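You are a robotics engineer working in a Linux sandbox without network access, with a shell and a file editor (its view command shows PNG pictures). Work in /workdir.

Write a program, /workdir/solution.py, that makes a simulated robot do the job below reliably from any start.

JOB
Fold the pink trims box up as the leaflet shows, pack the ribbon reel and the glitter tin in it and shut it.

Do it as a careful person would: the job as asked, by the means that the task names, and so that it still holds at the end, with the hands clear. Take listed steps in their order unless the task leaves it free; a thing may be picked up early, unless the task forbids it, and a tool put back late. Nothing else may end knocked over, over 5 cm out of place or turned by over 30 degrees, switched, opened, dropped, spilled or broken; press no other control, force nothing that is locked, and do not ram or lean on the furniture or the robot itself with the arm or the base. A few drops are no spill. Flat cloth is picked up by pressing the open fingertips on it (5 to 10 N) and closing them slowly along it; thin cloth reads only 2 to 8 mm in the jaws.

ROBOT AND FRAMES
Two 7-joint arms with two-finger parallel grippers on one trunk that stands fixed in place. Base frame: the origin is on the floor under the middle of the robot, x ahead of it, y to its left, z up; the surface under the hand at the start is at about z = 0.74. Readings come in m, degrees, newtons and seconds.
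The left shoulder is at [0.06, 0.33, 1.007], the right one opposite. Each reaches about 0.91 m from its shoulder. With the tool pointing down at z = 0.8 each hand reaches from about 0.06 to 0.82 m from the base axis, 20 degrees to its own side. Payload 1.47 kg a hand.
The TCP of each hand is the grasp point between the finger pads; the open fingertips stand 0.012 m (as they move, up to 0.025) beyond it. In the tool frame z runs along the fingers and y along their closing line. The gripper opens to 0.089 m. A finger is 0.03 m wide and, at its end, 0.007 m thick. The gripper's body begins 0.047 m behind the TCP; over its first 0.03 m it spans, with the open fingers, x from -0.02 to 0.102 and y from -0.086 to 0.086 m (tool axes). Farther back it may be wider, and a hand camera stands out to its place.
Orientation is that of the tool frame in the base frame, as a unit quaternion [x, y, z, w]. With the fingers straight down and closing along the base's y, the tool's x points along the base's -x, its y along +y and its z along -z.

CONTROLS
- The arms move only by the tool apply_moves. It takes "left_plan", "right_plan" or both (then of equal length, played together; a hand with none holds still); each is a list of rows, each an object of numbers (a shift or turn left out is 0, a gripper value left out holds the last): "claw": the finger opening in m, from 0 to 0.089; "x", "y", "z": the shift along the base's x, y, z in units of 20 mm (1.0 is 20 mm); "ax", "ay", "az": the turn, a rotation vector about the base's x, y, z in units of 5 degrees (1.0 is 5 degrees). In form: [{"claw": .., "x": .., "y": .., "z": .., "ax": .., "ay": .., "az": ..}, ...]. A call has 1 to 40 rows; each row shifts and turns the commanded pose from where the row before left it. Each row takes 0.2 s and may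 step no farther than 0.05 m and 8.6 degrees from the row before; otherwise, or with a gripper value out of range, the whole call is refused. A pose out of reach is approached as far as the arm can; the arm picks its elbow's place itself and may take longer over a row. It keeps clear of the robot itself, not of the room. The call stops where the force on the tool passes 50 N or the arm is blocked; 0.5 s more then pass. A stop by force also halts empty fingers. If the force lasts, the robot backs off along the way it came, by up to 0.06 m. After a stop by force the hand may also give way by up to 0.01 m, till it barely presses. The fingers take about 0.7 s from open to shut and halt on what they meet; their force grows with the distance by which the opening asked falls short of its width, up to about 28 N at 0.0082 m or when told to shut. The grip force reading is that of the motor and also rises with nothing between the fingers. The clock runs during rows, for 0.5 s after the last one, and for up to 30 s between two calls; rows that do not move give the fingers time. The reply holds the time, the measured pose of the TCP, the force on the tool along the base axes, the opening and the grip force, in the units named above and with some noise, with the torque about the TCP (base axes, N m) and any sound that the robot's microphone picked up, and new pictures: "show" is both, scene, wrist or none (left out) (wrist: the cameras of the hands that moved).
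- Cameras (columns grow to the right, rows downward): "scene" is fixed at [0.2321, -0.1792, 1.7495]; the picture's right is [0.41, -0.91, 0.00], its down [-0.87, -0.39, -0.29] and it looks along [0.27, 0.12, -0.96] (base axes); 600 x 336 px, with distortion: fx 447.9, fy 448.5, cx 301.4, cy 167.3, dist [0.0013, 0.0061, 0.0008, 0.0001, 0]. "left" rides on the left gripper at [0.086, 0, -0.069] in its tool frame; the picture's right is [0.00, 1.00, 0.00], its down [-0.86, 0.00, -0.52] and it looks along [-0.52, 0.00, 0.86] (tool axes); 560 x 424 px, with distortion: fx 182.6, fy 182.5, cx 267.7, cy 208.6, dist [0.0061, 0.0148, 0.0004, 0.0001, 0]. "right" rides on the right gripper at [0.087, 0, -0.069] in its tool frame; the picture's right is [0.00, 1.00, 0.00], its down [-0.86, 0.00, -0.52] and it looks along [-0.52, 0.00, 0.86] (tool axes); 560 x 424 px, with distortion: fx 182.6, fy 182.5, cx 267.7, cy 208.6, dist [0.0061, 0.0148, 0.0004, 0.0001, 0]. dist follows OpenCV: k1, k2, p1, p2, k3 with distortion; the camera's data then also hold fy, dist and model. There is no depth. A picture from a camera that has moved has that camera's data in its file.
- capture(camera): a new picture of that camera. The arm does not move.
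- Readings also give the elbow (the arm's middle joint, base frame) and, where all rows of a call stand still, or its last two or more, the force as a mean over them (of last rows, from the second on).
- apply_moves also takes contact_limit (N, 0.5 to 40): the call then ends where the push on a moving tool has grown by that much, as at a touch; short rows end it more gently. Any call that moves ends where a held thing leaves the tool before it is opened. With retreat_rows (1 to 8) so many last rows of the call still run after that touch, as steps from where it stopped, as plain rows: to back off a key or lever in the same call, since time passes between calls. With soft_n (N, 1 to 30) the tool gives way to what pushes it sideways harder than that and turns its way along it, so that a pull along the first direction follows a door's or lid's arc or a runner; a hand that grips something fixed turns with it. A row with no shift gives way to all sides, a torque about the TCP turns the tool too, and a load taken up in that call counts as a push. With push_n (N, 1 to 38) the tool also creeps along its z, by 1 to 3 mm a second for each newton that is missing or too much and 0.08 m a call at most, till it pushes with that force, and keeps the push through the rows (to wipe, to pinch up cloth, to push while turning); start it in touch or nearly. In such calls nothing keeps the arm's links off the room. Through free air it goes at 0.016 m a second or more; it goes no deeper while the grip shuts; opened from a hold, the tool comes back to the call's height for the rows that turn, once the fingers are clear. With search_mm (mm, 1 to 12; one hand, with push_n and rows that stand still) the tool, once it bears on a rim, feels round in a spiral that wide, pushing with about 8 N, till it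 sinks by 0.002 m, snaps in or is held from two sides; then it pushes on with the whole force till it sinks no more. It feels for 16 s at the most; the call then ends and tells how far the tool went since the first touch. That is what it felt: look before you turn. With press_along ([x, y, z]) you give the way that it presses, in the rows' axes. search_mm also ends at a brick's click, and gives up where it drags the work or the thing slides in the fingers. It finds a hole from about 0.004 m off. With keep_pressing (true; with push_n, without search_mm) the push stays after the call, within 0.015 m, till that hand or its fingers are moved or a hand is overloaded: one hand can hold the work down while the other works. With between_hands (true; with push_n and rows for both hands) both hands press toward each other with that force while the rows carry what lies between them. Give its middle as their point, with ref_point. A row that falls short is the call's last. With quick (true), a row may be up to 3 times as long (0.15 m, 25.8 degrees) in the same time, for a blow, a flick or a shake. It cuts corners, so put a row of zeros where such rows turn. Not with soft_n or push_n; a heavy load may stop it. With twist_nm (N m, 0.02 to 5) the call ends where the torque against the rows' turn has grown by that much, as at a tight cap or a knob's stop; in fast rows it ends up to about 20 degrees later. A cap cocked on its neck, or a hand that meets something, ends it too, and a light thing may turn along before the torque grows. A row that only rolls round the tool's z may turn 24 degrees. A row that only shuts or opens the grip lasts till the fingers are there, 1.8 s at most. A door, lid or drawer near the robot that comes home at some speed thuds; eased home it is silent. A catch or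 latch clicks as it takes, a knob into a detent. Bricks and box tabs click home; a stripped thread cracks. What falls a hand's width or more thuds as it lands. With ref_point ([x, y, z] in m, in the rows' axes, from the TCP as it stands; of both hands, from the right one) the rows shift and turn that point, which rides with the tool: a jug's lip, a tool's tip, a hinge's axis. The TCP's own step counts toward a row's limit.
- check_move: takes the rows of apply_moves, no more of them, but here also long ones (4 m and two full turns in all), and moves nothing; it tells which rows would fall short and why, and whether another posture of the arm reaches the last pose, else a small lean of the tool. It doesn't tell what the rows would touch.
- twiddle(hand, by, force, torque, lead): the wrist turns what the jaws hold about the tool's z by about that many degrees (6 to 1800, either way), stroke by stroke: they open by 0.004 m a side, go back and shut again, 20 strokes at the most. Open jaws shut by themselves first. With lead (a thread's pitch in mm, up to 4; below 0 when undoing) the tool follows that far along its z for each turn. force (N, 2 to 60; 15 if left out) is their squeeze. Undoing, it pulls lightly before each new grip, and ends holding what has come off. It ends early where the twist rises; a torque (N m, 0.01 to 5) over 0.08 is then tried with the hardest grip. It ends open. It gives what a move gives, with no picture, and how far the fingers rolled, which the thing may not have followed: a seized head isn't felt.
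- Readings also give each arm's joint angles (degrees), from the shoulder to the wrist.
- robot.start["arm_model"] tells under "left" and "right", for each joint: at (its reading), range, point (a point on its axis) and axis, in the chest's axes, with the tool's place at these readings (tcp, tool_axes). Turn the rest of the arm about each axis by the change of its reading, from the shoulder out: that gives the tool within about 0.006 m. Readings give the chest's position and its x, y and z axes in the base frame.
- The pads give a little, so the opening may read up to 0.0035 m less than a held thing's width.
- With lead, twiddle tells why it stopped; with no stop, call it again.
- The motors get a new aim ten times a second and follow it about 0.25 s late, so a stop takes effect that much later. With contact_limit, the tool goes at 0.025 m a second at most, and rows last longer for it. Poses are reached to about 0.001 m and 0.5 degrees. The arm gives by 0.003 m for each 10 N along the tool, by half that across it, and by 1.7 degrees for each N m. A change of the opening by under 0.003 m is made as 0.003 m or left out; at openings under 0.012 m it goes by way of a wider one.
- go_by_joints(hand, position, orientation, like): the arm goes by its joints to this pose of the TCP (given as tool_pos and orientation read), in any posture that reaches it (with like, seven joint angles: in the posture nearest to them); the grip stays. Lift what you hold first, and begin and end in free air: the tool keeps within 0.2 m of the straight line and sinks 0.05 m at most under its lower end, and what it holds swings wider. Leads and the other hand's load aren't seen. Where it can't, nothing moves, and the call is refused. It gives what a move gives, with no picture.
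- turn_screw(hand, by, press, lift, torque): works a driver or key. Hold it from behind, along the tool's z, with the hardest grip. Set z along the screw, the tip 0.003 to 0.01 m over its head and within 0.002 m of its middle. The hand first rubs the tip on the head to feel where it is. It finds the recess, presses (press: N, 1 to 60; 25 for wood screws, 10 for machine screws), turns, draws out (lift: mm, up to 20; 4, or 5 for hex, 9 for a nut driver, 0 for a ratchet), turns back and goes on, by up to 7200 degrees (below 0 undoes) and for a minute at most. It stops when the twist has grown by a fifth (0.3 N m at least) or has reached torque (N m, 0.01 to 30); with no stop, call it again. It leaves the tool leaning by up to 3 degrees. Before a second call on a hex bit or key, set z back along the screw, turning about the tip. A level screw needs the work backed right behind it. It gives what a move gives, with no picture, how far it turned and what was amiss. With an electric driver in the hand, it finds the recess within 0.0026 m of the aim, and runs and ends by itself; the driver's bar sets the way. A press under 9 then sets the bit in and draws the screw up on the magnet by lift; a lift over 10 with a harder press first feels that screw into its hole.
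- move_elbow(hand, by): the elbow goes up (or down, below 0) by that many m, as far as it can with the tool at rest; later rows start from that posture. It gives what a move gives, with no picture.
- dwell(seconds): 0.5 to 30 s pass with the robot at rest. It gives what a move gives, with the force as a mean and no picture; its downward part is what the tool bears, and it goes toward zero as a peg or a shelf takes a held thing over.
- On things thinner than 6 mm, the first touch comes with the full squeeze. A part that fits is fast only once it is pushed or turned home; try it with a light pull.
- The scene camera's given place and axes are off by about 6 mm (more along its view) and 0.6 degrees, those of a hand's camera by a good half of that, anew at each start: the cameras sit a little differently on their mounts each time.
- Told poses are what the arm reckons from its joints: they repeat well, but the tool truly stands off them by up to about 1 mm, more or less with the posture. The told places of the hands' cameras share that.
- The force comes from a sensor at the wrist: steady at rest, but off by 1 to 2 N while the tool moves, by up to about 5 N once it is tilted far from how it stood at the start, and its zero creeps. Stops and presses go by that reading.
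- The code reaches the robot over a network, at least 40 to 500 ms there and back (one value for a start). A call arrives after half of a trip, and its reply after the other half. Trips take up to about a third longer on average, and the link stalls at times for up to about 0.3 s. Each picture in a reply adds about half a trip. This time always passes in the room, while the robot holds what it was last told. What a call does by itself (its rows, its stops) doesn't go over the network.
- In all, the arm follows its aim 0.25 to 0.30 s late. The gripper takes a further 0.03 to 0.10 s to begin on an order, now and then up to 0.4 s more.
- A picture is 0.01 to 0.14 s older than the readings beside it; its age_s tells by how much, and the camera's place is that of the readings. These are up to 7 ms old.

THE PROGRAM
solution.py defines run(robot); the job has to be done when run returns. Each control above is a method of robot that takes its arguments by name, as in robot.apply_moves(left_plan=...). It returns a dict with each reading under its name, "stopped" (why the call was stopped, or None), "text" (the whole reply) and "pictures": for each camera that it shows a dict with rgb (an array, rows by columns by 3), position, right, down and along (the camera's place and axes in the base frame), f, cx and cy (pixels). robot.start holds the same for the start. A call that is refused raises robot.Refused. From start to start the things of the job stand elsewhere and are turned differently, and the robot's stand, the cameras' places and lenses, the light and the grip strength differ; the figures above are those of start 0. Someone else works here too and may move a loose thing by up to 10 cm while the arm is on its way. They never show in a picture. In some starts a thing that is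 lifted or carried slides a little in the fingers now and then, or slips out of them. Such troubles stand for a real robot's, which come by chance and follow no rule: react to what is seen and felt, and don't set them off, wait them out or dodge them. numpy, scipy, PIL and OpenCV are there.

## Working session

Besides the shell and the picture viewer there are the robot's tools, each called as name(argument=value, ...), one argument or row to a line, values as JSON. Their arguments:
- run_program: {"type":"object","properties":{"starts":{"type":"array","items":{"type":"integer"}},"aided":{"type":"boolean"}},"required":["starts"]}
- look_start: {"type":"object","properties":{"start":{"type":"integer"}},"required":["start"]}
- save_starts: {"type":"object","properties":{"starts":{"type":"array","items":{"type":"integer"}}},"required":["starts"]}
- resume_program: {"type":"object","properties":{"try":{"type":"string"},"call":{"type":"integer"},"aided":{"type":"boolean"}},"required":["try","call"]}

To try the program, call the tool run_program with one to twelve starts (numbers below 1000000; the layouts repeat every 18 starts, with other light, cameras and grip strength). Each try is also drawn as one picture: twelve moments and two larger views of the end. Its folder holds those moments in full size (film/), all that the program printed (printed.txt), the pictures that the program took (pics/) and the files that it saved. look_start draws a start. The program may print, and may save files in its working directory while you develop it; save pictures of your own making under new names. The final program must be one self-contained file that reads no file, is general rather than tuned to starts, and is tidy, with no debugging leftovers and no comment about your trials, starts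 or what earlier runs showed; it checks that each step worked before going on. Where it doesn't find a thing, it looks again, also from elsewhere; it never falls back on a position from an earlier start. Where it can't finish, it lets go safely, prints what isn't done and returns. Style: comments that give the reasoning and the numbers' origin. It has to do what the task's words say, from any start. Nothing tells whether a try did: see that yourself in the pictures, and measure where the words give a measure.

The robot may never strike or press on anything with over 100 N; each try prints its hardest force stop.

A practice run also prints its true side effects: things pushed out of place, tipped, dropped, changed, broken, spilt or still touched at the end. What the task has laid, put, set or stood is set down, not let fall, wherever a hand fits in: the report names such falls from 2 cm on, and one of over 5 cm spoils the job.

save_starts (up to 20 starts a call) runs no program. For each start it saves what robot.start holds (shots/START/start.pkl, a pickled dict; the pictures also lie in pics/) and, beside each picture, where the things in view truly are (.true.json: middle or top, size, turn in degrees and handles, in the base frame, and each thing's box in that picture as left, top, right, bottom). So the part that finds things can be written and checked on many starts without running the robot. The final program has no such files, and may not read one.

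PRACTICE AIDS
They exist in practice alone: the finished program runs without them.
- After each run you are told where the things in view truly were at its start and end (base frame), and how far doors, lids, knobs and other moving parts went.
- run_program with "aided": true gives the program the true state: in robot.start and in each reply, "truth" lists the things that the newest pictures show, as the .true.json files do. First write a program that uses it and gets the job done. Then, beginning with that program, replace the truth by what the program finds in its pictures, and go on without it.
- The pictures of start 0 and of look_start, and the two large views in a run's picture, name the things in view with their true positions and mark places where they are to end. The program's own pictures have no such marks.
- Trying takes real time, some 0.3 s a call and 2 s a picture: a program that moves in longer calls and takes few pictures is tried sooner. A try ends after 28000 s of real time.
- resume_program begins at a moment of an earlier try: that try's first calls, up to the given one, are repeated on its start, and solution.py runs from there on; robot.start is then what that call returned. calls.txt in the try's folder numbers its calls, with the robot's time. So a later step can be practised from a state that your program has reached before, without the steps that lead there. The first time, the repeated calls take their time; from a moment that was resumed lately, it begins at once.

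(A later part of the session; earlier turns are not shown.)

View /workdir/tmp/m.png

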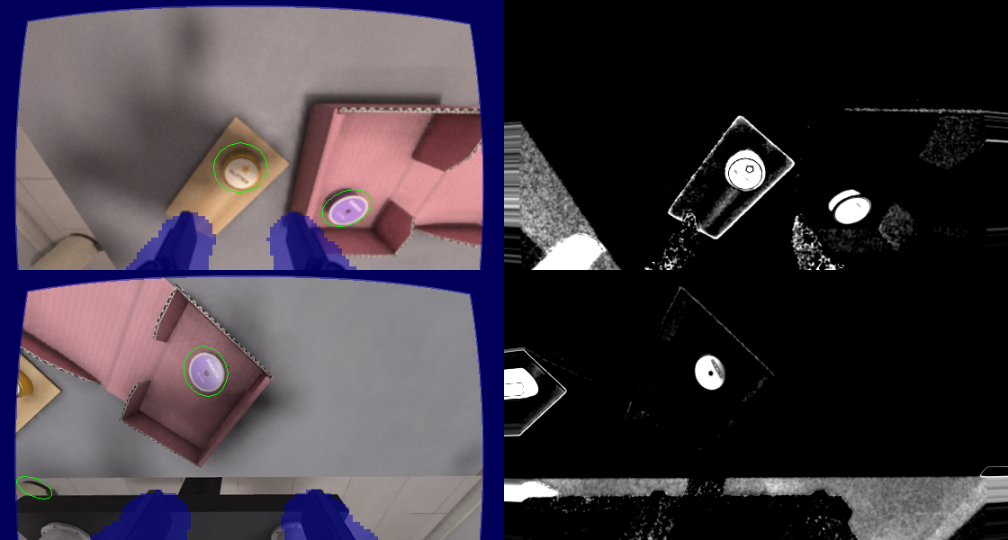

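```bash
cd /workdir; ls; ls src tmp | head -100; wc -l src/*.py; cat solution.py
```

```text
__pycache__
mont.py
old
ops.py
pics
runs
shots
solution.py
src
start0
tmp
vis.py
xl.py
src:
__pycache__
a_geom.py
b_arm.py
b_sight.py
c_rig.py
d_plan.py
devlog.py
e_moves.py
f_bench.py
g_job.py

tmp:
all_scene.png
armov.py
col.py
dat.py
items.py
left0.png
left1.png
m.png
m2.png
right0.png
right1.png
rnd.py
rollmap.py
s1.txt
s2.txt
scan.py
scenes0.png
scenes1.png
seen.py
seq.py
sh.sh
sum.py
t1.py
t2.py
t3.py
v1.py
v2.py
v3.py
v4.py
v5.py
  184 src/a_geom.py
  104 src/b_arm.py
  365 src/b_sight.py
  139 src/c_rig.py
  147 src/d_plan.py
   99 src/devlog.py
  173 src/e_moves.py
  313 src/f_bench.py
  345 src/g_job.py
 1869 total
import sys; sys.path.insert(0,'/workdir/src')
from g_job import *
Dev.tries=1; Dev.slow=True; Dev.stop='wing'
Dev.resume=('058_start9',213)
```

```bash
cd /workdir; cat src/a_geom.py src/b_arm.py
```

```text
import re
from collections import namedtuple
from functools import partial
from itertools import product

import cv2
import numpy as np
from scipy.spatial.transform import Rotation

# Lengths are in mm and angles in degrees; metres appear only where the robot is addressed.
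# Two frames are used, both with z = 0 on the table: the room (the robot's base axes) and
# the box (origin in the middle of its base, U along the front wall, V toward the lid).
U, V, Z = np.eye(3)
TABLE = 740.0
HANDS = ("left", "right")
OPEN = 89.0


class Miss(Exception):
    """An attempt that went wrong and can be made again."""


class GiveUp(Exception):
    """A step that cannot be completed; the text says which."""


def other(hand):
    return HANDS[hand == "left"]


def unit(vector):
    return np.asarray(vector, float) / np.linalg.norm(vector)


def sin(degrees):
    return np.sin(np.radians(degrees))


def cos(degrees):
    return np.cos(np.radians(degrees))


def wrap(degrees):
    return (degrees + 180) % 360 - 180


def heading(degrees):
    return np.array([cos(degrees), sin(degrees), 0.0])


def turn(axis, degrees):
    return Rotation.from_rotvec(unit(axis) * degrees, degrees=True).as_matrix()


def lean(toward, degrees):
    """The rotation that tips an upright hand's wrist toward a level direction."""
    return turn(np.cross(Z, toward), degrees)


def upright(camera):
    """Tool axes with the fingers straight down and the camera on the given side."""
    return np.column_stack([camera, np.cross(-Z, camera), -Z])


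def tip_reach(width):
    """How far the fingertips stand beyond the TCP: they swing on a 55 mm crank."""
    return -29.9 + 55 * np.sqrt(1 - ((width - 18) / 110) ** 2)


# A pose of a hand: TCP, tool axes, opening, and the least number of rows to take to it.
Way = namedtuple("Way", "p R width rows", defaults=[1])


def tips_at(point, R, width, rows=1, offset=(0, 0)):
    """The pose that puts the middle between the fingertips (plus a tool x, y offset) at a point."""
    return Way(np.asarray(point, float) - R @ [*offset, tip_reach(width)], R, width, rows)


def pad_at(point, R, width, side, rows=1, corner=np.zeros(3)):
    """The pose that puts the end of the pad of the finger on `side` at a point: the middle
    of that 30 mm edge, or its corner in the direction `corner`."""
    offset = 15 * np.sign(R[:, 0] @ corner), width / 2 * np.sign(R[:, 1] @ side)
    return tips_at(point, R, width, rows, offset)


def raised(way, by):
    return way._replace(p=way.p + by * Z, rows=1)


class Place(namedtuple("Place", "x y yaw")):
    """Where a thing lies on the table."""

    @property
    def R(self):
        c, s = cos(self.yaw), sin(self.yaw)
        return np.array([[c, -s, 0], [s, c, 0], [0, 0, 1]])

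    def to_room(self, points):
        return np.asarray(points, float) @ self.R.T + [self.x, self.y, 0]

    def from_room(self, points):
        return (np.asarray(points, float) - [self.x, self.y, 0]) @ self.R

    def carry(self, way):
        return way._replace(p=self.to_room(way.p), R=self.R @ way.R)


# ---------------------------------------------------------------------------------------
# The blank, as measured on its pictures. The card is 3 mm thick and folds about its middle.

CARD = 3.0
SIDE_HINGE, SIDE_EDGE = 91.5, 145.0
EAR_HINGE = 68.0
WALL_HINGE, WALL_HEIGHT = 71.5, 53.3
FRONT_EDGE = 183.0
WING_HINGE, WING_EDGE = 87.0, 132.6
FLAP_HINGE, FLAP_EDGE = 257.8, 303.0

# A panel hangs on its parent by a crease through `hinge`; `out` points away from the crease.
Panel = namedtuple("Panel", "parent hinge out outline")


def mirrored(half):
    return half + [(-u, v) for u, v in half[::-1]]


def make_panels():
    panels = {
        "base": Panel(None, (0, 0), V, mirrored([(91.5, -71.5), (91.5, 71.5)])),
        "front wall": Panel("base", (0, -71.5), -V, mirrored([(93, -124.3), (93, -71.5)])),
        "wall top": Panel("front wall", (0, -124.3), -V, mirrored([(93, -131.5), (93, -124.3)])),
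        "inner wall": Panel("wall top", (0, -131.5), -V, mirrored(
            [(35, -183.3), (35, -186.4), (66, -186.4), (66, -183.3), (86.5, -183.3), (89.4, -131.5)])),
        "back wall": Panel("base", (0, 71.5), V, mirrored([(92, 71.5), (92, 124.8)])),
        "lid": Panel("back wall", (0, 124.8), V, mirrored([(87, 124.8), (87, 257.8)])),
        "lid flap": Panel("lid", (0, 257.8), V, mirrored([(82.5, 257.8), (71.2, 303)])),
    }
    ear = [(94.5, 68), (143.3, 68), (143.3, 108.5), (133.5, 129.1), (94.5, 129.1)]
    wing = [(87, 130), (109.5, 143), (123.5, 161), (132.6, 181), (132.6, 234.5), (87, 252)]
    for s, name in ((1, "right"), (-1, "left")):
        panels[name + " side"] = Panel("base", (s * 91.5, 0), s * U, [
            (s * 91.5, -68), (s * 145, -68), (s * 145, 68), (s * 91.5, 68)])
        panels[name + " lid wing"] = Panel("lid", (s * 87, 0), s * U, [(s * u, v) for u, v in wing])
        for e, end in ((1, "back"), (-1, "front")):
            panels[f"{name} {end} ear"] = Panel(
                name + " side", (0, e * 68), e * V, [(s * u, e * v) for u, v in ear])
    return panels


PANELS = make_panels()


def named(sign):
    return "right" if sign > 0 else "left"


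def fold(angles):
    """For each panel, the rotation and shift that take it from the flat blank to its place."""
    frames = {}
    for name, panel in PANELS.items():
        R, shift = frames.get(panel.parent, (np.eye(3), np.zeros(3)))
        angle = angles.get(name, 0)
        if angle:
            hinge = np.array([*panel.hinge, CARD / 2])
            bend = turn(np.cross(panel.out, Z), angle)
            R, shift = R @ bend, R @ (hinge - bend @ hinge) + shift
        frames[name] = R, shift
    return frames


def along_outline(outline, spacing):
    """Points at most `spacing` apart round a closed outline."""
    corners = np.array(outline, float)
    return np.vstack([np.linspace(a, b, int(np.linalg.norm(b - a) / spacing) + 1, endpoint=False)
                      for a, b in zip(corners, np.roll(corners, -1, 0))])


def card_points(angles, spacing=15):
    """Points on the rims of all panels, in the box frame."""
    points = []
    for name, (R, shift) in fold(angles).items():
        rim = along_outline(PANELS[name].outline, spacing)
        points.append(np.column_stack([rim, np.full(len(rim), CARD / 2)]) @ R.T + shift)
    return np.vstack(points)
from a_geom import *

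# ---------------------------------------------------------------------------------------
# The arms. The robot keeps clear of itself only by stopping short, and not of the room at
# all, so postures are chosen beforehand on a model made of balls.

HAND_RADII = np.array([14, 14, 16, 16, 18, 18, 20, 20, 22, 16, 38, 42, 42, 45, 48])
ARM_RADII = np.concatenate([HAND_RADII, [55, 45, 42, 42, 50, 70, 60]])
FINGER_BALLS = 6
CAMERA_MOUNT = np.array([86.0, 0, -69])


def hand_balls(p, R, width):
    """Centres of the balls that cover a hand (fingers, knuckles, camera, bracket, body and
    wrist) for any number of poses."""
    p, R, width = np.reshape(p, (-1, 3)), np.reshape(R, (-1, 3, 3)), np.ravel(width)
    local = np.zeros((len(p), len(HAND_RADII), 3))
    local[:, :6, 1] = (width[:, None] / 2 + [2, 2, 4, 4, 8, 8]) * np.tile([1, -1], 3)
    local[:, :6, 2] = tip_reach(width)[:, None] - [16, 16, 37, 37, 58, 58]
    local[:, 6:8, 1] = np.outer(25 + 0.46 * width, [1, -1])
    local[:, 6:8, 2] = -58
    local[:, 8:] = [CAMERA_MOUNT, (55, 0, -100), (0, 0, -80), (0, 0, -115), (0, 0, -155),
                    (0, 0, -200), (0, 0, -247)]
    return p[:, None] + local @ R.transpose(0, 2, 1)


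def underside(way):
    """The height of a hand's lowest part."""
    return (hand_balls(*way[:3])[0, :, 2] - HAND_RADII).min()


class Arm:
    def __init__(self, start, hand):
        model = start["arm_model"][hand]
        axes = np.array(start["chest axes"])
        origin = np.array(start["chest position"]) * 1000 - TABLE * Z
        self.zero = np.array(model["at"], float)
        self.limits = np.array(model["range"], float)
        self.points = np.array(model["point"]) * 1000 @ axes + origin
        self.axes = np.array([unit(axis) for axis in model["axis"]]) @ axes
        self.tcp = np.array(model["tcp"]) * 1000 @ axes + origin
        self.tool = Rotation.from_matrix((np.array(model["tool_axes"]) @ axes).T).as_matrix()
        self.skew = np.array([np.cross(np.eye(3), axis) for axis in self.axes])
        # The two arms are alike but count their odd joints in opposite senses.
        self.sense = np.sign(self.axes[0, 2])

    def forward(self, joints):
        """TCP, tool axes, joint points and joint axes for rows of joint angles."""
        change = np.reshape(joints, (-1, 7)) - self.zero
        R, shift = np.tile(np.eye(3), (len(change), 1, 1)), np.zeros((len(change), 3))
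        points, axes = np.zeros((2, len(change), 7, 3))
        for i, skew in enumerate(self.skew):
            points[:, i], axes[:, i] = R @ self.points[i] + shift, R @ self.axes[i]
            angle = change[:, i, None, None]
            R = R @ (np.eye(3) + sin(angle) * skew + (1 - cos(angle)) * (skew @ skew))
            shift = points[:, i] - R @ self.points[i]
        return R @ self.tcp + shift, R @ self.tool, points, axes

    def solve(self, p, R, swivel):
        """Joint angles for poses, with the elbow swung `swivel` degrees out of the upright
        plane, and the ease of each posture: the degrees it has to spare (below 0: not reached)."""
        p, R = np.reshape(p, (-1, 3)), np.reshape(R, (-1, 3, 3))
        out = p - 200 * R[:, :, 2] - self.points[0]
        joints = np.tile([0.0, 20, 0, 100, 0, 60, 0], (len(p), 1))
        joints[:, 2] = swivel
        joints[:, 0] = self.sense * np.degrees(np.arctan2(out[:, 1], out[:, 0])) - joints[:, 2]
        free = [0, 1, 3, 4, 5]
        for _ in range(22):
            tcp, tool, points, axes = self.forward(joints)
            miss = np.hstack([p - tcp, 300 * (R[:, :, 2] - tool[:, :, 2])])
            slope = np.concatenate([np.cross(axes, tcp[:, None] - points),
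                                    300 * np.cross(axes, tool[:, None, :, 2])], 2)[:, free]
            step = np.linalg.solve(slope @ slope.transpose(0, 2, 1) + 100 * np.eye(5),
                                   slope @ miss[..., None])[..., 0]
            joints[:, free] += np.degrees(step / np.maximum(1, np.abs(step).max(1) / 0.4)[:, None])
        # The last joint only rolls the tool, so it follows from the rest.
        _, tool, _, axes = self.forward(joints)
        have, want = tool[:, :, 0], R[:, :, 0]
        joints[:, 6] += np.degrees(np.arctan2((np.cross(have, want) * axes[:, 6]).sum(1),
                                              (have * want).sum(1)))
        joints = wrap(joints)
        spare = np.minimum(joints - self.limits[:, 0], self.limits[:, 1] - joints).min(1)
        # The elbow is straight at 23 degrees. The wrist is straight at 0, where the arm's own
        # solver swings it about unforeseeably.
        ease = np.minimum.reduce([spare + 10, joints[:, 3] - 25, 1.5 * (joints[:, 5] - 5)])
        return joints, np.where((np.abs(miss).max(1) < 1.5) & (spare > 0), ease, -100.0)

    def balls(self, joints, width):
        tcp, tool, points, axes = self.forward(joints)
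        wrist, elbow = points[:, 5], points[:, 3]
        side, back = -self.sense * axes[:, 5], -self.sense * axes[:, 4]
        links = [wrist, wrist + 70 * side, wrist + 75 * side + 80 * back,
                 wrist + 40 * side + 160 * back, wrist + 240 * back, elbow, (elbow + points[:, 1]) / 2]
        return np.concatenate([hand_balls(tcp, tool, np.broadcast_to(width, len(tcp))),
                               np.stack(links, 1)], 1)


def gaps(balls, radii, points, sizes=0):
    """For each set of balls, the least gap to any of the given points (or balls of `sizes`)."""
    points = np.reshape(points, (-1, 3))
    flat = balls.reshape(-1, 3)
    squares = (flat ** 2).sum(1)[:, None] + (points ** 2).sum(1) - 2 * flat @ points.T
    nearest = (np.sqrt(np.maximum(squares, 0)) - sizes).min(1, initial=1000)
    return (nearest.reshape(balls.shape[:2]) - radii).min(1)
```

```bash
cd /workdir; cat src/b_sight.py
```

```text
from b_arm import *

# ---------------------------------------------------------------------------------------
# Pictures. Colours are taken as logarithms relative to the grey table, which rids them of
# the camera's cast and of shadows: "red" is log(R/G), "blue" is log(B/G), "light" is log G.

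PINK_RED = 0.29  # the card's red


def ramp(values, zero, one):
    return np.clip((values - zero) / (one - zero), 0, 1)


class Camera:
    """What stays the same in all pictures of a camera: its lens, its colour cast, and how it
    sits on its mount (a shift in mm and a turn in degrees, both in its own axes)."""

    def __init__(self, name, picture):
        self.mount = np.zeros(6)
        self.doubt = np.repeat([7.0, 0.6] if name == "scene" else [3.5, 0.35], 3)
        self.focal = np.array([picture["f"], picture.get("fy", picture["f"])])
        self.centre = np.array([picture["cx"], picture["cy"]])
        self.size = np.array(picture["rgb"].shape[1::-1])
        lens = np.array([[self.focal[0], 0, self.centre[0]], [0, self.focal[1], self.centre[1]], [0, 0, 1]])
        self.maps = cv2.initUndistortRectifyMap(lens, np.array(picture.get("dist", np.zeros(5)), float),
                                                None, lens, tuple(self.size.tolist()), cv2.CV_32FC1)
        self.grey = None


class View:
    def __init__(self, camera, picture, balls):
        self.camera = camera
        self.told = (np.array(picture["position"]) * 1000 - TABLE * Z,
                     Rotation.from_matrix(np.column_stack(
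                         [picture[axis] for axis in ("right", "down", "along")])).as_matrix())
        rgb = cv2.remap(np.asarray(picture["rgb"], np.float32), *camera.maps, cv2.INTER_LINEAR,
                        borderMode=cv2.BORDER_REPLICATE)
        logs = np.log(cv2.GaussianBlur(rgb, (0, 0), 0.7) + 4)
        colour = np.dstack([logs[..., 0] - logs[..., 1], logs[..., 2] - logs[..., 1], logs[..., 1]])

        # On every fourth pixel: is the robot in the way, and is the working area behind it?
        pixels = np.dstack(np.meshgrid(*(np.arange(1.5, size, 4) for size in camera.size)))
        eye, rays = self.eye(), self.rays(pixels)
        apart = np.linalg.norm(balls[:, :3] - eye, axis=1)
        balls, apart = (values[apart > balls[:, 3] + 25] for values in (balls, apart))
        free = (rays @ (balls[:, :3] - eye).T < np.sqrt(apart ** 2 - (balls[:, 3] + 5) ** 2)).all(-1)
        self.free = cv2.resize(free.astype(np.uint8), tuple(camera.size.tolist()),
                               interpolation=cv2.INTER_NEAREST) > 0
        self.free &= (np.abs(np.dstack(camera.maps) - camera.size / 2 + 0.5) < camera.size / 2 - 2).all(-1)
        self.free[[0, -1]] = self.free[:, [0, -1]] = False
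        spots = eye - rays * (eye[2] / np.minimum(rays[..., 2:], -1e-3))
        ahead = free & (np.abs(spots[..., :2] - [520, -100]) < [250, 480]).all(-1)
        samples = colour[2::4, 2::4][ahead]
        if camera.grey is None:
            camera.grey = commonest_grey(samples)
        self.red, self.blue, self.light = (colour - camera.grey).transpose(2, 0, 1)
        lit = ramp(self.light, -2.0, -1.5)  # the colour of black things is only noise
        self.pink = (lit * ramp(self.red - 0.8 * np.abs(self.blue - 0.02), 0, PINK_RED - 0.02)).astype(np.float32)

    def eye(self):
        return self.told[0] + self.told[1] @ self.camera.mount[:3]

    def axes(self):
        return self.told[1] @ Rotation.from_rotvec(self.camera.mount[3:], degrees=True).as_matrix()

    def project(self, points):
        """Pixels of points; those behind the camera land far outside the picture."""
        local = (points - self.eye()) @ self.axes()
        pixels = local[..., :2] / np.maximum(local[..., 2:], 1) * self.camera.focal + self.camera.centre
        return np.where(local[..., 2:] > 10, pixels, -1e4)

    def rays(self, pixels):
        flat = (pixels - self.camera.centre) / self.camera.focal
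        rays = np.concatenate([flat, np.ones_like(flat[..., :1])], -1) @ self.axes().T
        return rays / np.linalg.norm(rays, axis=-1, keepdims=True)

    def read(self, image, pixels):
        """The image at the nearest pixels; the border stands for all that lies outside."""
        at = np.clip(pixels + 0.5, 0, self.camera.size - 1).astype(int)
        return image[at[..., 1], at[..., 0]]


def commonest_grey(colours):
    """The table's colour: the commonest one, with a handicap on red so that the card never wins."""
    colours = colours[colours[:, 2] > np.log(50)]
    counts, *edges = np.histogram2d(colours[:, 0], colours[:, 1], 80, [(-0.4, 0.4)] * 2)
    counts = cv2.GaussianBlur(counts, (0, 0), 1.5) * np.exp(-edges[0][1:, None] / 0.15)
    peak = [edge[i] + 0.005 for edge, i in zip(edges, np.unravel_index(counts.argmax(), counts.shape))]
    return np.median(colours[(np.abs(colours[:, :2] - peak) < 0.03).all(1)], 0)


# ---------------------------------------------------------------------------------------
# Finding things: a thing is where points on it have its colour and points round it do not.

def hunt(views, colour, inside, outside, xs, ys, yaws, allowed=None):
    """The best place on a grid (of those that pass the test `allowed`), refined by halving
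    the steps, and its score (-1 to 1)."""
    points = np.vstack([inside, outside])
    weights = np.concatenate([np.full(len(part), sign * 0.5 / len(part))
                              for part, sign in ((inside, 1), (outside, -1))])
    images = [np.where(view.free, 2 * colour(view) - 1, 0).astype(np.float32) for view in views]

    def scores(places):
        result = []
        for part in np.array_split(places, len(places) // 2000 + 1):
            c, s = cos(part[:, 2:]), sin(part[:, 2:])
            spots = np.dstack([part[:, :1] + c * points[:, 0] - s * points[:, 1],
                               part[:, 1:2] + s * points[:, 0] + c * points[:, 1],
                               np.tile(points[:, 2], (len(part), 1))])
            total, seen = 0, 0
            for view, image in zip(views, images):
                pixels = view.project(spots)
                total = total + view.read(image, pixels) @ weights
                seen = seen + view.read(view.free, pixels) @ np.abs(weights)
            # Views that show nothing of a place neither count for it nor against it.
            result.append(total / np.maximum(seen, 0.8))
        return np.concatenate(result)

    places = np.array(list(product(xs, ys, yaws)), float)
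    if allowed:
        places = places[allowed(places * [1, 1, 0])]
        if not len(places):
            return None, -1
    step = np.array([axis[1] - axis[0] if len(axis) > 1 else 0 for axis in (xs, ys, yaws)], float)
    around = np.array(list(product((0, -1, 1), repeat=3)))
    for _ in range(5):
        step /= 2
        best = places[np.argsort(-scores(places))[:24]]
        places = np.unique((best[:, None] + around * step).reshape(-1, 3), axis=0)
    final = scores(places)
    return Place(*places[final >= final.max() - 0.005].mean(0)), final.max()


def rectangle(half_x, half_y, spacing, z=0.0):
    rim = along_outline([(-half_x, -half_y), (half_x, -half_y), (half_x, half_y), (-half_x, half_y)], spacing)
    return np.column_stack([rim, np.full(len(rim), z)])


def ring(radius, z, count=16):
    return np.array([radius * heading(angle) + z * Z for angle in np.arange(count) * 360 / count])


def panel_chart():
    """The flat blank at one pixel a mm, each panel drawn with its number."""
    chart = np.zeros((640, 320), np.uint8)
    for number, panel in enumerate(PANELS.values(), 1):
        cv2.fillPoly(chart, [np.round((np.array(panel.outline) + [160, 320]) * 16).astype(np.int32)],
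                     number, shift=4)
    return chart


CHART = panel_chart()


def chart_at(points):
    at = np.clip(points[..., :2] + [160.5, 320.5], 0, [319, 639]).astype(int)
    return CHART[at[..., 1], at[..., 0]]


def covered(view, pixels, place, angles):
    """Which of the pixels are pink, if the box lies and is folded so: those where the nearest
    card shows its face, for its cut edges are not pink."""
    eye, rays = place.from_room(view.eye()), view.rays(pixels) @ place.R
    pink, nearest = np.zeros(pixels.shape[:-1], bool), np.full(pixels.shape[:-1], np.inf)
    groups = {}
    for number, (R, shift) in enumerate(fold(angles).values(), 1):
        groups.setdefault(id(R), (R, shift, []))[2].append(number)
    for R, shift, numbers in groups.values():
        origin, directions = (eye - shift) @ R, rays @ R
        face = CARD * (origin[2] > CARD / 2)
        for depth in np.linspace(0, CARD, 4):
            way = (depth - origin[2]) / (directions[..., 2] + 1e-9)
            hit = (way > 0) & (way < nearest) & np.isin(chart_at(origin + way[..., None] * directions), numbers)
            pink[hit], nearest[hit] = depth == face, way[hit]
    return pink


def find_box(views, angles):
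    """The box's rough place, wherever it may lie."""
    grid = np.array([(u, v, CARD) for u in range(-132, 133, 24) for v in range(-175, 300, 26)], float)
    frames = [None, *fold(angles).values()]
    inside = np.array([frames[number][0] @ point + frames[number][1]
                       for point, number in zip(grid, chart_at(grid)) if number])
    around = np.array([(u, v, 0) for u in range(-180, 181, 15) for v in range(-215, 340, 15)], float)
    rim = card_points(angles)
    gap = gaps(around[:, None], 0, np.vstack([rim, inside]) * [1, 1, 0], 0)
    outside = around[(gap > 20) & (gap < 35)]
    return hunt(views, lambda view: view.pink, inside[::2], outside[::2],
                np.arange(200, 860, 30), np.arange(-550, 400, 30), np.arange(0, 360, 12))


LEAFLET_RISE, LEAFLET_HALF = np.array([193.0, 0, 265]), 210.0
BOARD_HALF, BOARD_TOP = (45.0, 90.0), 6.0
# The reel is 52 mm across and 18 high, the tin 48 and 17. Glare can turn either top white,
# so both are looked for as one kind of disc.
DISC_WIDTH, DISC_HEIGHT = 50.0, 18.0


def find_leaflet(views):
    """The middle of the leaflet's foot; its x points away from the robot. The paper is lighter
    and yellower than the table. Pink, which is both on it and before it, counts for neither."""
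    def paper(view):
        return 0.5 * view.pink + (1 - view.pink) * ramp(view.light - 2.5 * view.blue, 0.15, 0.45)

    def border(margin):
        edge = LEAFLET_HALF + margin
        foot = [(-margin, y, 0) if margin > 0 else -margin * unit(LEAFLET_RISE) + y * V
                for y in np.linspace(-edge, edge, 14)]
        return np.array(foot + [t * LEAFLET_RISE + y * V for t in np.linspace(0.1, 0.6, 6) for y in (-edge, edge)])

    return hunt(views, paper, np.vstack([border(-8), border(-25)]), np.vstack([border(8), border(25)]),
                np.arange(480, 1000, 18), np.arange(-520, 400, 24), np.arange(-28, 29, 7))


def find_board(views):
    """The wooden board on which the reel and the tin lie."""
    x, y = BOARD_HALF
    return hunt(views, lambda view: ramp(np.abs(view.blue), 0.06, 0.18),
                np.vstack([rectangle(x - m, y - m, 30, BOARD_TOP) for m in (5, 16)]),
                np.vstack([rectangle(x + m, y + m, 40) for m in (7, 18)]),
                np.arange(200, 860, 16), np.arange(-600, 560, 16), np.arange(0, 180, 18))


def disc_colour(view):
    """The reel's purple, the tin's gold rim (blue -0.55, where wood has -0.3), its cream label, or glare."""
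    pale = np.maximum(ramp(view.blue, -0.03, -0.09), ramp(view.light, 0.2, 0.35)) * ramp(view.red, 0.15, 0.09)
    return np.maximum.reduce([ramp(view.blue, 0.06, 0.2), ramp(view.blue, -0.34, -0.46), pale])


def find_discs(view, floor, allowed):
    """The middles of up to two discs that lie at the height `floor`, at places that pass the
    test `allowed`. The bluer one, which is the reel, comes first."""
    top = np.vstack([ring(radius, floor + DISC_HEIGHT, count) for radius, count in ((21, 16), (15, 8), (8, 4))])
    around = np.vstack([ring(radius, floor + DISC_HEIGHT / 2) for radius in (33, 39)])
    spots = []

    def free(points):
        return allowed(points) & (gaps(points[:, None], 0, spots) > DISC_WIDTH - 8)

    for _ in range(2):
        place, score = hunt([view], disc_colour, top, around, np.arange(180, 860, 8), np.arange(-600, 560, 8), [0], free)
        DISCLOG(place, score)  #DEV
        if score > 0.5:
            spots.append(np.array([place.x, place.y, 0]))
    return sorted(spots, key=lambda spot: -view.read(view.blue, view.project(top + spot)).mean())


# ---------------------------------------------------------------------------------------
# Measuring the box: its model's outline is fitted to the edges between pink and not pink.

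def rim_points(spacing=7):
    """Points along the panels' rims: panel, place on the flat blank, and way along the rim."""
    numbers, points, ways = [], [], []
    for number, panel in enumerate(PANELS.values()):
        corners = np.column_stack([panel.outline, np.zeros(len(panel.outline))])
        sense = np.sign(np.cross(corners, np.roll(corners, -1, 0))[:, 2].sum())
        for a, b in zip(corners, np.roll(corners, -1, 0)):
            count = int(np.linalg.norm(b - a) / spacing)
            for part in (np.arange(count) + 0.5) / max(count, 1):
                numbers.append(number)
                points.append(a + (b - a) * part)
                ways.append(sense * unit(b - a))
    return np.array(numbers), np.array(points), np.array(ways)


RIM_PANELS, RIM_POINTS, RIM_WAYS = rim_points()


def folded(points, panels, place, angles):
    """Points of the flat blank, each on the panel with the given index, in the room."""
    R, shift = map(np.array, zip(*fold(angles).values()))
    return place.to_room(np.einsum("nij,...nj->...ni", R[panels], points) + shift[panels])


def outline_edges(view, place, angles, reach):
    """The rim points that should lie on the outline, and how far from each, within `reach`
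    pixels along the normal, the outline really is (NaN where there is none)."""
    probes = RIM_POINTS + np.array([0 * RIM_WAYS, CARD * Z + 0 * RIM_WAYS, RIM_WAYS, np.cross(Z, RIM_WAYS)])
    probes = folded(probes, RIM_PANELS, place, angles)
    lower, upper, ahead, inward = view.project(probes)
    normals = (ahead - lower)[:, ::-1] * [1, -1]
    normals /= np.linalg.norm(normals, axis=1, keepdims=True) + 1e-9
    normals *= np.where(((inward - lower) * normals).sum(1) > 0, -1, 1)[:, None]
    top = ((probes[1] - probes[0]) * (view.eye() - probes[0])).sum(1) > 0  # which face is seen
    pixels = np.where(top[:, None], upper, lower)

    def across(distances, chosen):
        return pixels[chosen, None] + np.array(distances)[:, None] * normals[chosen, None]

    chosen = np.flatnonzero(view.read(view.free, across([-reach - 2, 0, reach + 2], slice(None))).all(1))
    chosen = chosen[(covered(view, across([-4, -2, 2, 4], chosen), place, angles) == [1, 1, 0, 0]).all(1)]
    misses = np.zeros(0)
    if len(chosen):
        distances = np.arange(-reach - 3, reach + 3.1, 0.5)
        profiles = cv2.remap(view.pink, across(distances, chosen).astype(np.float32), None, cv2.INTER_LINEAR)
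        windows = np.lib.stride_tricks.sliding_window_view(profiles, 13, axis=1)
        drops = windows[..., :4].mean(-1) - windows[..., -4:].mean(-1)
        rows, best = np.arange(len(chosen)), (drops + 0.2 * (windows[..., 4] - windows[..., 8])).argmax(1)
        # The area under the profile tells where the step lies, to a fraction of a pixel.
        window, drop = windows[rows, best], drops[rows, best]
        share = (window[:, 2:-2].mean(1) - window[:, -4:].mean(1)) / np.maximum(drop, 0.1)
        misses = np.where(drop > 0.45, distances[best + 6] + 4.5 * (share - 0.5), np.nan)
    points = RIM_POINTS[chosen] + np.outer(top[chosen], CARD * Z)
    return points, RIM_PANELS[chosen], normals[chosen], misses


def fit_box(views, place, angles, cameras=(), reaches=(9, 6, 4, 3, 3)):
    """Refine the box's place, the angles of its raised panels and the mounts of `cameras`.
    Also tells what share of the expected outline was found."""
    names = [name for name, angle in angles.items() if angle]
    start = np.concatenate([place, [angles[name] for name in names], *[0 * c.mount for c in cameras]])
    doubt = np.concatenate([[20, 20, 8], np.full(len(names), 5.0), *[c.doubt for c in cameras]])
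    values = np.concatenate([start[:3 + len(names)], *[camera.mount for camera in cameras]])

    def unpack(values):
        for camera, mount in zip(cameras, values[3 + len(names):].reshape(-1, 6)):
            camera.mount = mount
        return Place(*values[:3]), dict(zip(names, values[3:]))

    for reach in reaches:
        edges = [outline_edges(view, *unpack(values), reach) for view in views]
        misses = np.concatenate([edge[3] for edge in edges])

        def positions(values):
            state = unpack(values)
            return np.concatenate([(view.project(folded(points, panels, *state)) * normals).sum(1)
                                   for view, (points, panels, normals, _) in zip(views, edges)])

        found, now = np.isfinite(misses), positions(values)
        slopes = np.column_stack([(positions(values + 0.01 * nudge) - now)[found] / 0.01
                                  for nudge in np.eye(len(values))])
        step = np.zeros(len(values))
        for _ in range(6):
            # Neighbouring edge points err alike, so each counts as good to 1.5 pixels only.
            weights = 1 / 1.5 ** 2 / (1 + ((misses[found] - slopes @ step) / (0.25 * reach)) ** 2)
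            step = np.linalg.solve(slopes.T * weights @ slopes + np.diag(doubt ** -2),
                                   slopes.T * weights @ misses[found] + (start - values) / doubt ** 2)
        values = values + step
    FITLOG(locals())
    return *unpack(values), ((np.abs(misses[found] - slopes @ step) < 1.5).sum() + 3) / (len(misses) + 4)


def likeliest(views, place, angles, states):
    """Of several ways in which some panels may stand, the one whose silhouette matches best.
    The first is the one expected, and wins where the pictures cannot tell."""
    scores = np.zeros(len(states))
    names = [name for name, frames in zip(PANELS, zip(*(fold({**angles, **state}).values() for state in states)))
             if any(not np.allclose(R, frames[0][0]) for R, _ in frames)]
    moving = np.isin(RIM_PANELS, [list(PANELS).index(name) for name in names])
    swept = np.vstack([folded(RIM_POINTS[moving], RIM_PANELS[moving], place, {**angles, **state}) for state in states])
    for view in views:
        corners = np.clip(view.project(swept), 0, view.camera.size)
        pixels = np.array(list(product(*map(np.arange, corners.min(0), corners.max(0), (2, 2))))).reshape(-1, 2)
        evidence = view.read(view.free, pixels) * (2 * view.read(view.pink, pixels) - 1)
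        scores += [evidence @ covered(view, pixels, place, {**angles, **state}) for state in states]
    STATELOG(states, scores)  #DEV
    scores[0] += 5
    return states[scores.argmax()]

#DEV
LAST={}
def FITLOG(l): LAST.update(l)
def STATELOG(states,scores): LAST['states']=states; LAST['scores']=scores.copy()
DISCS=[]
def DISCLOG(place,score): DISCS.append((place,score))
```

```bash
cd /workdir; cat src/c_rig.py src/d_plan.py
```

```text
from b_sight import *

# ---------------------------------------------------------------------------------------
# Moving the hands.

ROW_KEYS = ("x", "y", "z", "ax", "ay", "az")
SHIFT_UNIT, TURN_UNIT = 20.0, 5.0


class Rig:
    """The robot in room coordinates, with a record of the poses last asked of it."""

    def __init__(self, robot):
        self.robot = robot
        self.reading = robot.start
        self.arms = {hand: Arm(robot.start, hand) for hand in HANDS}
        self.aim = {hand: self.pose(hand) for hand in HANDS}
        self.cameras = {}
        self.clicks = 0

    def pose(self, hand):
        p = np.array(self.reading[hand + "_tool_pos"]) * 1000 - TABLE * Z
        R = Rotation.from_quat(self.reading[hand + "_orientation"]).as_matrix()
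        return Way(p, R, float(np.clip(self.reading[hand + "_width"] * 1000, 0, OPEN)))

    def force(self, hand):
        return np.array(self.reading[hand + "_wrist_force"])

    def joints(self, hand):
        return np.array(self.reading[hand + "_joint angles"])

    def note(self, reading):
        self.reading = reading
        self.clicks += sum(line.count("click") for line in reading["text"].splitlines() if "heard" in line)

    def view(self, name, picture=None):
        picture = picture or self.robot.capture(camera=name)["pictures"][name]
        if name not in self.cameras:
            self.cameras[name] = Camera(name, picture)
        balls = [np.column_stack([self.arms[hand].balls(self.joints(hand), self.pose(hand).width)[0], ARM_RADII])
                 for hand in HANDS]
        return View(self.cameras[name], picture, np.vstack(balls))

    def rows(self, hand, ways, step, swing):
        """Rows through the poses, each with the number of the pose it leads to. The robot keeps
        two decimals, so the rows are rounded here and what is lost is carried on to the next."""
        p, R, width = self.aim[hand][:3]
        rows = []
        for number, way in enumerate(ways):
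            p0, R0 = p, R
            spin = Rotation.from_matrix(way.R @ R0.T).as_rotvec(degrees=True)
            count = int(max(way.rows, np.ceil(np.linalg.norm(way.p - p0) / step),
                            np.ceil(np.linalg.norm(spin) / swing)))
            for part in np.arange(1, count + 1) / count:
                goal = Rotation.from_rotvec(spin * part, degrees=True) * Rotation.from_matrix(R0 @ R.T)
                shift = np.round((p0 + (way.p - p0) * part - p) / SHIFT_UNIT, 2)
                twist = np.round(goal.as_rotvec(degrees=True) / TURN_UNIT, 2)
                p = p + shift * SHIFT_UNIT
                R = Rotation.from_rotvec(twist * TURN_UNIT, degrees=True).as_matrix() @ R
                row = dict(zip(ROW_KEYS, map(float, [*shift, *twist])))
                if abs(way.width - width) > 0.6:
                    row["claw"] = round(float(np.clip(way.width, 0, OPEN)) / 1000, 4)
                rows.append((row, number))
            width = way.width
        return rows, Way(p, R, width)

    def move(self, hand, ways, step=35, swing=8, holding=False, **options):
        """Take a hand through poses. Tells whether a touch that was asked for ended the move;
        any other stop is a Miss."""
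        for _ in range(12):
            rows, end = self.rows(hand, ways, step, swing)
            for first in range(0, len(rows), 40):
                plan = [row for row, _ in rows[first:first + 40]]
                self.note(self.robot.apply_moves(**{hand + "_plan": plan}, **options))
                LOG(self, hand, end, options)  #DEV
                text = self.reading["text"]
                if self.reading["stopped"] or "out of reach" in text:
                    break
            else:
                # A hand that presses finds its own depth.
                self.aim[hand] = self.pose(hand)._replace(width=end.width) if "push_n" in options else end
                return False
            self.aim[hand] = self.pose(hand)
            if "as much as was asked" in text:
                self.aim[hand] = self.aim[hand]._replace(width=end.width)
                return True
            # Card that pries at empty fingers passes for a held thing that is lost again.
            row = re.search(r"stopped in row (\d+)", text)
            if holding or "left the tool" not in text or not row:
                break
            ways = ways[rows[min(first + int(row[1]), len(rows)) - 1][1]:]
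        raise Miss(f"the {hand} hand was stopped: {self.reading['stopped'] or 'out of reach'}")

    def shift(self, hand, by, width=None, rows=1, **options):
        aim = self.aim[hand]
        return self.move(hand, [Way(aim.p + by, aim.R, aim.width if width is None else width, rows)], **options)

    def jump(self, hand, way, joints):
        """Go to a pose by the joints, in the given posture."""
        try:
            self.note(self.robot.go_by_joints(
                hand=hand, position=[float(v) for v in (way.p + TABLE * Z) / 1000],
                orientation=[float(v) for v in Rotation.from_matrix(way.R).as_quat()],
                like=[float(v) for v in joints]))
        except self.robot.Refused as refusal:
            raise Miss(f"the {hand} arm found no way: {refusal}") from None
        LOG(self, hand, way, {'like': joints})  #DEV
        if self.reading["stopped"]:
            self.aim[hand] = self.pose(hand)
            raise Miss(f"the {hand} arm was stopped: {self.reading['stopped']}")
        self.aim[hand] = way._replace(width=self.aim[hand].width)

    def wait(self, seconds):
        for part in np.diff(np.append(np.arange(0, seconds, 30), seconds)):
            self.note(self.robot.dwell(seconds=float(part)))

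#DEV
class Dev:
    n=0; job=None; loud=False; tag=''; truth={}; new={}; file=None
np.set_printoptions(precision=1,suppress=True,linewidth=200)
def SAY(*a):
    if Dev.file is None: Dev.file=open('dev.txt','w',buffering=1)
    print('#%d'%Dev.n,*a,file=Dev.file)
def ANGLES(T=None):
    T=Dev.new if T is None else T
    ab=lambda n:''.join(w[0] for w in n.split()).upper() if ' ' in n else n
    b=T.get('')
    return ' '.join('%s=%.0f'%(ab(n),q['now']) for n,q in sorted(T.items()) if abs(q.get('now',0))>0.9)+(' tilt%d'%b['tilt'] if b and b.get('tilt') else '')
def LOG(rig,hand,end,options):
    r=rig.reading
    ex=[l for l in r['text'].split('\n') if not l.startswith(('time','left_','right_','chest','left joints allow','right joints allow','stops so far'))]
    w=rig.pose(hand); B=Dev.job.box if Dev.job and Dev.job.box else Place(0,0,0)
    o='  %s tip%s e%s F%s w%.0f'%(hand[0],B.from_room(w.p+w.R[:,2]*tip_reach(w.width)),(w.p-end.p)@B.R,rig.force(hand)@B.R,w.width)
    if 'like' in options:
        d=np.abs(options['like']-rig.joints(hand)).max()
        o='  %s jump %s'%(hand[0],rig.joints(hand).round().astype(int))+(' LIKE %s'%np.round(options['like']).astype(int) if d>25 else '')
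    if 'show' in options: o+=' '+ANGLES()
    if ex: o+=' :: '+' '.join(ex).replace('the force on the tool changed by as much as was asked; the commanded pose now lies on the row\'s line, as far along as the tool got','TOUCH')[:200]
    SAY(o)
from c_rig import *

# ---------------------------------------------------------------------------------------
# Choosing hands and postures, and getting there.

SWIVELS = (0, -35, 35, -65, 65)
# Where each hand waits: on its own side, above everything but the leaflet.
PARKS = {"left": (300, 350, 230), "right": (240, -560, 230)}
GOOD = 35.0  # so many degrees or mm to spare are as good as any more


class Room:
    """What stands in the way: the leaflet, and upright blocks (place, half sizes, height)."""

    def __init__(self):
        self.leaflet = None
        self.table_front = 0.0  # the table is known to reach so near to the robot
        self.blocks = {"mast": (Place(-95, 0, 0), (35, 35), 1500),
                       "left pedestal": (Place(60, 330, 0), (60, 60), 250),
                       "right pedestal": (Place(60, -330, 0), (60, 60), 250)}

    def gaps(self, points):
        """How far each point is from the nearest of them."""
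        gap = np.inf
        for place, half, height in self.blocks.values():
            beyond = np.abs(place.from_room(points)) - [*half, height]
            gap = np.minimum(gap, np.linalg.norm(np.maximum(beyond, 0), axis=-1) + np.minimum(beyond.max(-1), 0))
        if self.leaflet:
            # The sheet leans back on a stand, so all behind it counts as solid.
            local = self.leaflet.from_room(points)
            before = local @ unit(np.cross(LEAFLET_RISE, V))
            gap = np.minimum(gap, np.maximum.reduce(
                [before, np.abs(local[..., 1]) - LEAFLET_HALF, local[..., 2] - LEAFLET_RISE[2]]))
        return gap


# One way of doing a thing: poses in the box frame, what the doer needs to know of it, and a
# handicap in degrees or mm to spare.
Option = namedtuple("Option", "ways detail handicap", defaults=[None, 0.0])
Choice = namedtuple("Choice", "hand option joints")
Plan = namedtuple("Plan", "work hold spare")


class Planner:
    def __init__(self, rig, room):
        self.rig, self.room = rig, room
        self.out = list(HANDS)
        self.parks = {}
        for hand in HANDS:
            way = tips_at(PARKS[hand], upright(U), OPEN)
            self.parks[hand] = way, rig.arms[hand].solve(way.p, way.R, 0)[0][0]

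    def postures(self, hand, box, options, swivels):
        """All options that a hand can follow with one of the swivels, coming from its waiting
        place: their numbers, first joint angles, what they have to spare, handicaps and balls."""
        arm = self.rig.arms[hand]
        numbers = np.tile(np.arange(len(options)), len(swivels))
        swivels = np.repeat(swivels, len(options))
        p, R, width = (np.array([[way[i] for way in option.ways] for option in options])[numbers]
                       for i in range(3))
        joints, ease = arm.solve(box.to_room(p), box.R @ R, np.repeat(swivels, width.shape[1]))
        joints, ease = joints.reshape(*width.shape, 7), ease.reshape(width.shape).min(1)
        # Neighbouring poses must not lie on the two sides of a joint's dead zone.
        fit = (ease > 0) & (np.abs(np.diff(joints, axis=1)).max((1, 2), initial=0) < 120)
        numbers, swivels, width, joints, ease = (values[fit] for values in (numbers, swivels, width, joints, ease))

        parts = np.linspace(0.3, 0.85, 4)[:, None]
        path = np.concatenate([self.parks[hand][1] * (1 - parts) + joints[:, :1] * parts, joints], 1)
        balls = arm.balls(path, np.pad(width, [(0, 0), (4, 0)], "edge").ravel())
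        waiting = self.rig.arms[other(hand)].balls(self.parks[other(hand)][1], OPEN)
        room = np.minimum.reduce([(self.room.gaps(balls) - ARM_RADII).min(1),
                                  (balls[..., 2] - ARM_RADII)[:, FINGER_BALLS:].min(1),
                                  gaps(balls, ARM_RADII, waiting, ARM_RADII)])
        # The balls are a little larger than the robot, so a gap of nothing still has some to spare.
        spare = np.minimum(np.minimum(GOOD, ease), 2 * room.reshape(path.shape[:2]).min(1) + 15)
        handicaps = np.array([option.handicap for option in options])[numbers] + 0.08 * np.abs(swivels)
        return numbers, joints[:, 0], spare, handicaps, balls.reshape(*path.shape[:2], len(ARM_RADII), 3)

    def choose(self, box, works, holds=None, pairing=None, hands=HANDS):
        """Pick a working hand and one of `works`, and for the other hand one of `holds`, so that
        both have the most to spare. `pairing(work, points)` gives a further handicap for
        holding at each of the points."""
        best, plan = -np.inf, Plan(None, None, 0)
        if holds is not None:
            # Card that juts out over the table's edge cannot be pressed on.
            holds = [hold for hold in holds if hold.detail.side
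                     or box.to_room(hold.detail.point)[0] > self.room.table_front]
            if not holds:
                return plan
        for hand in hands:
            numbers, joints, spare, handicaps, balls = self.postures(hand, box, works, SWIVELS)
            holding = None
            for i in np.argsort(handicaps - spare)[:16]:
                if spare[i] - handicaps[i] <= best or spare[i] <= 0:
                    continue
                work = Choice(hand, works[numbers[i]], joints[i])
                if holds is None:
                    best, plan = spare[i] - handicaps[i], Plan(work, None, spare[i])
                    continue
                holding = holding or self.postures(other(hand), box, holds, SWIVELS[:3])
                hold_numbers, hold_joints, hold_spare, hold_handicaps, hold_balls = holding
                apart = gaps(hold_balls[:, -1], ARM_RADII, balls[i], np.tile(ARM_RADII, len(balls[i])))
                least = np.minimum(np.minimum(hold_spare, spare[i]), 1.5 * apart)
                scores = np.where(least > 0, least - handicaps[i] - hold_handicaps, -np.inf)
                if pairing:
                    scores -= pairing(work.option.detail, np.array([hold.detail.point for hold in holds]))[hold_numbers]
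                if scores.max(initial=-np.inf) > best:
                    top = scores.argmax()
                    hold = Choice(other(hand), holds[hold_numbers[top]], hold_joints[top])
                    best, plan = scores[top], Plan(work, hold, least[top])
        self.score = best  #DEV
        return plan

    def rise(self, hand, height):
        """Lift a hand straight up until all of it is so high."""
        short = height - underside(self.rig.pose(hand))
        if short > 10:
            self.rig.shift(hand, short * Z)

    def travel(self, hand, way, joints):
        """Go by the joints; if the robot finds no way, go in two halves."""
        try:
            self.rig.jump(hand, way, joints)
        except Miss:
            if self.rig.reading["stopped"]:
                raise
            middle = (self.rig.joints(hand) + joints) / 2
            p, R, *_ = self.rig.arms[hand].forward(middle)
            self.rig.jump(hand, Way(p[0] + 40 * Z, R[0], way.width), middle)
            self.rig.jump(hand, way, joints)

    def withdraw(self, height, keep=None):
        """Send the hands back to their waiting places, the last to come going first."""
        for hand in [hand for hand in self.out[::-1] if hand != keep]:
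            self.rise(hand, height)
            self.travel(hand, *self.parks[hand])
            self.out.remove(hand)

    def enter(self, box, choice):
        """Bring a hand from its waiting place to the first pose of its option."""
        if choice is None:
            raise Miss("no posture of the arms reaches there")
        way = box.carry(choice.option.ways[0])
        if abs(way.width - self.rig.aim[choice.hand].width) > 0.6:
            self.rig.shift(choice.hand, 0, way.width)
        self.out.append(choice.hand)
        self.travel(choice.hand, way, choice.joints)
```

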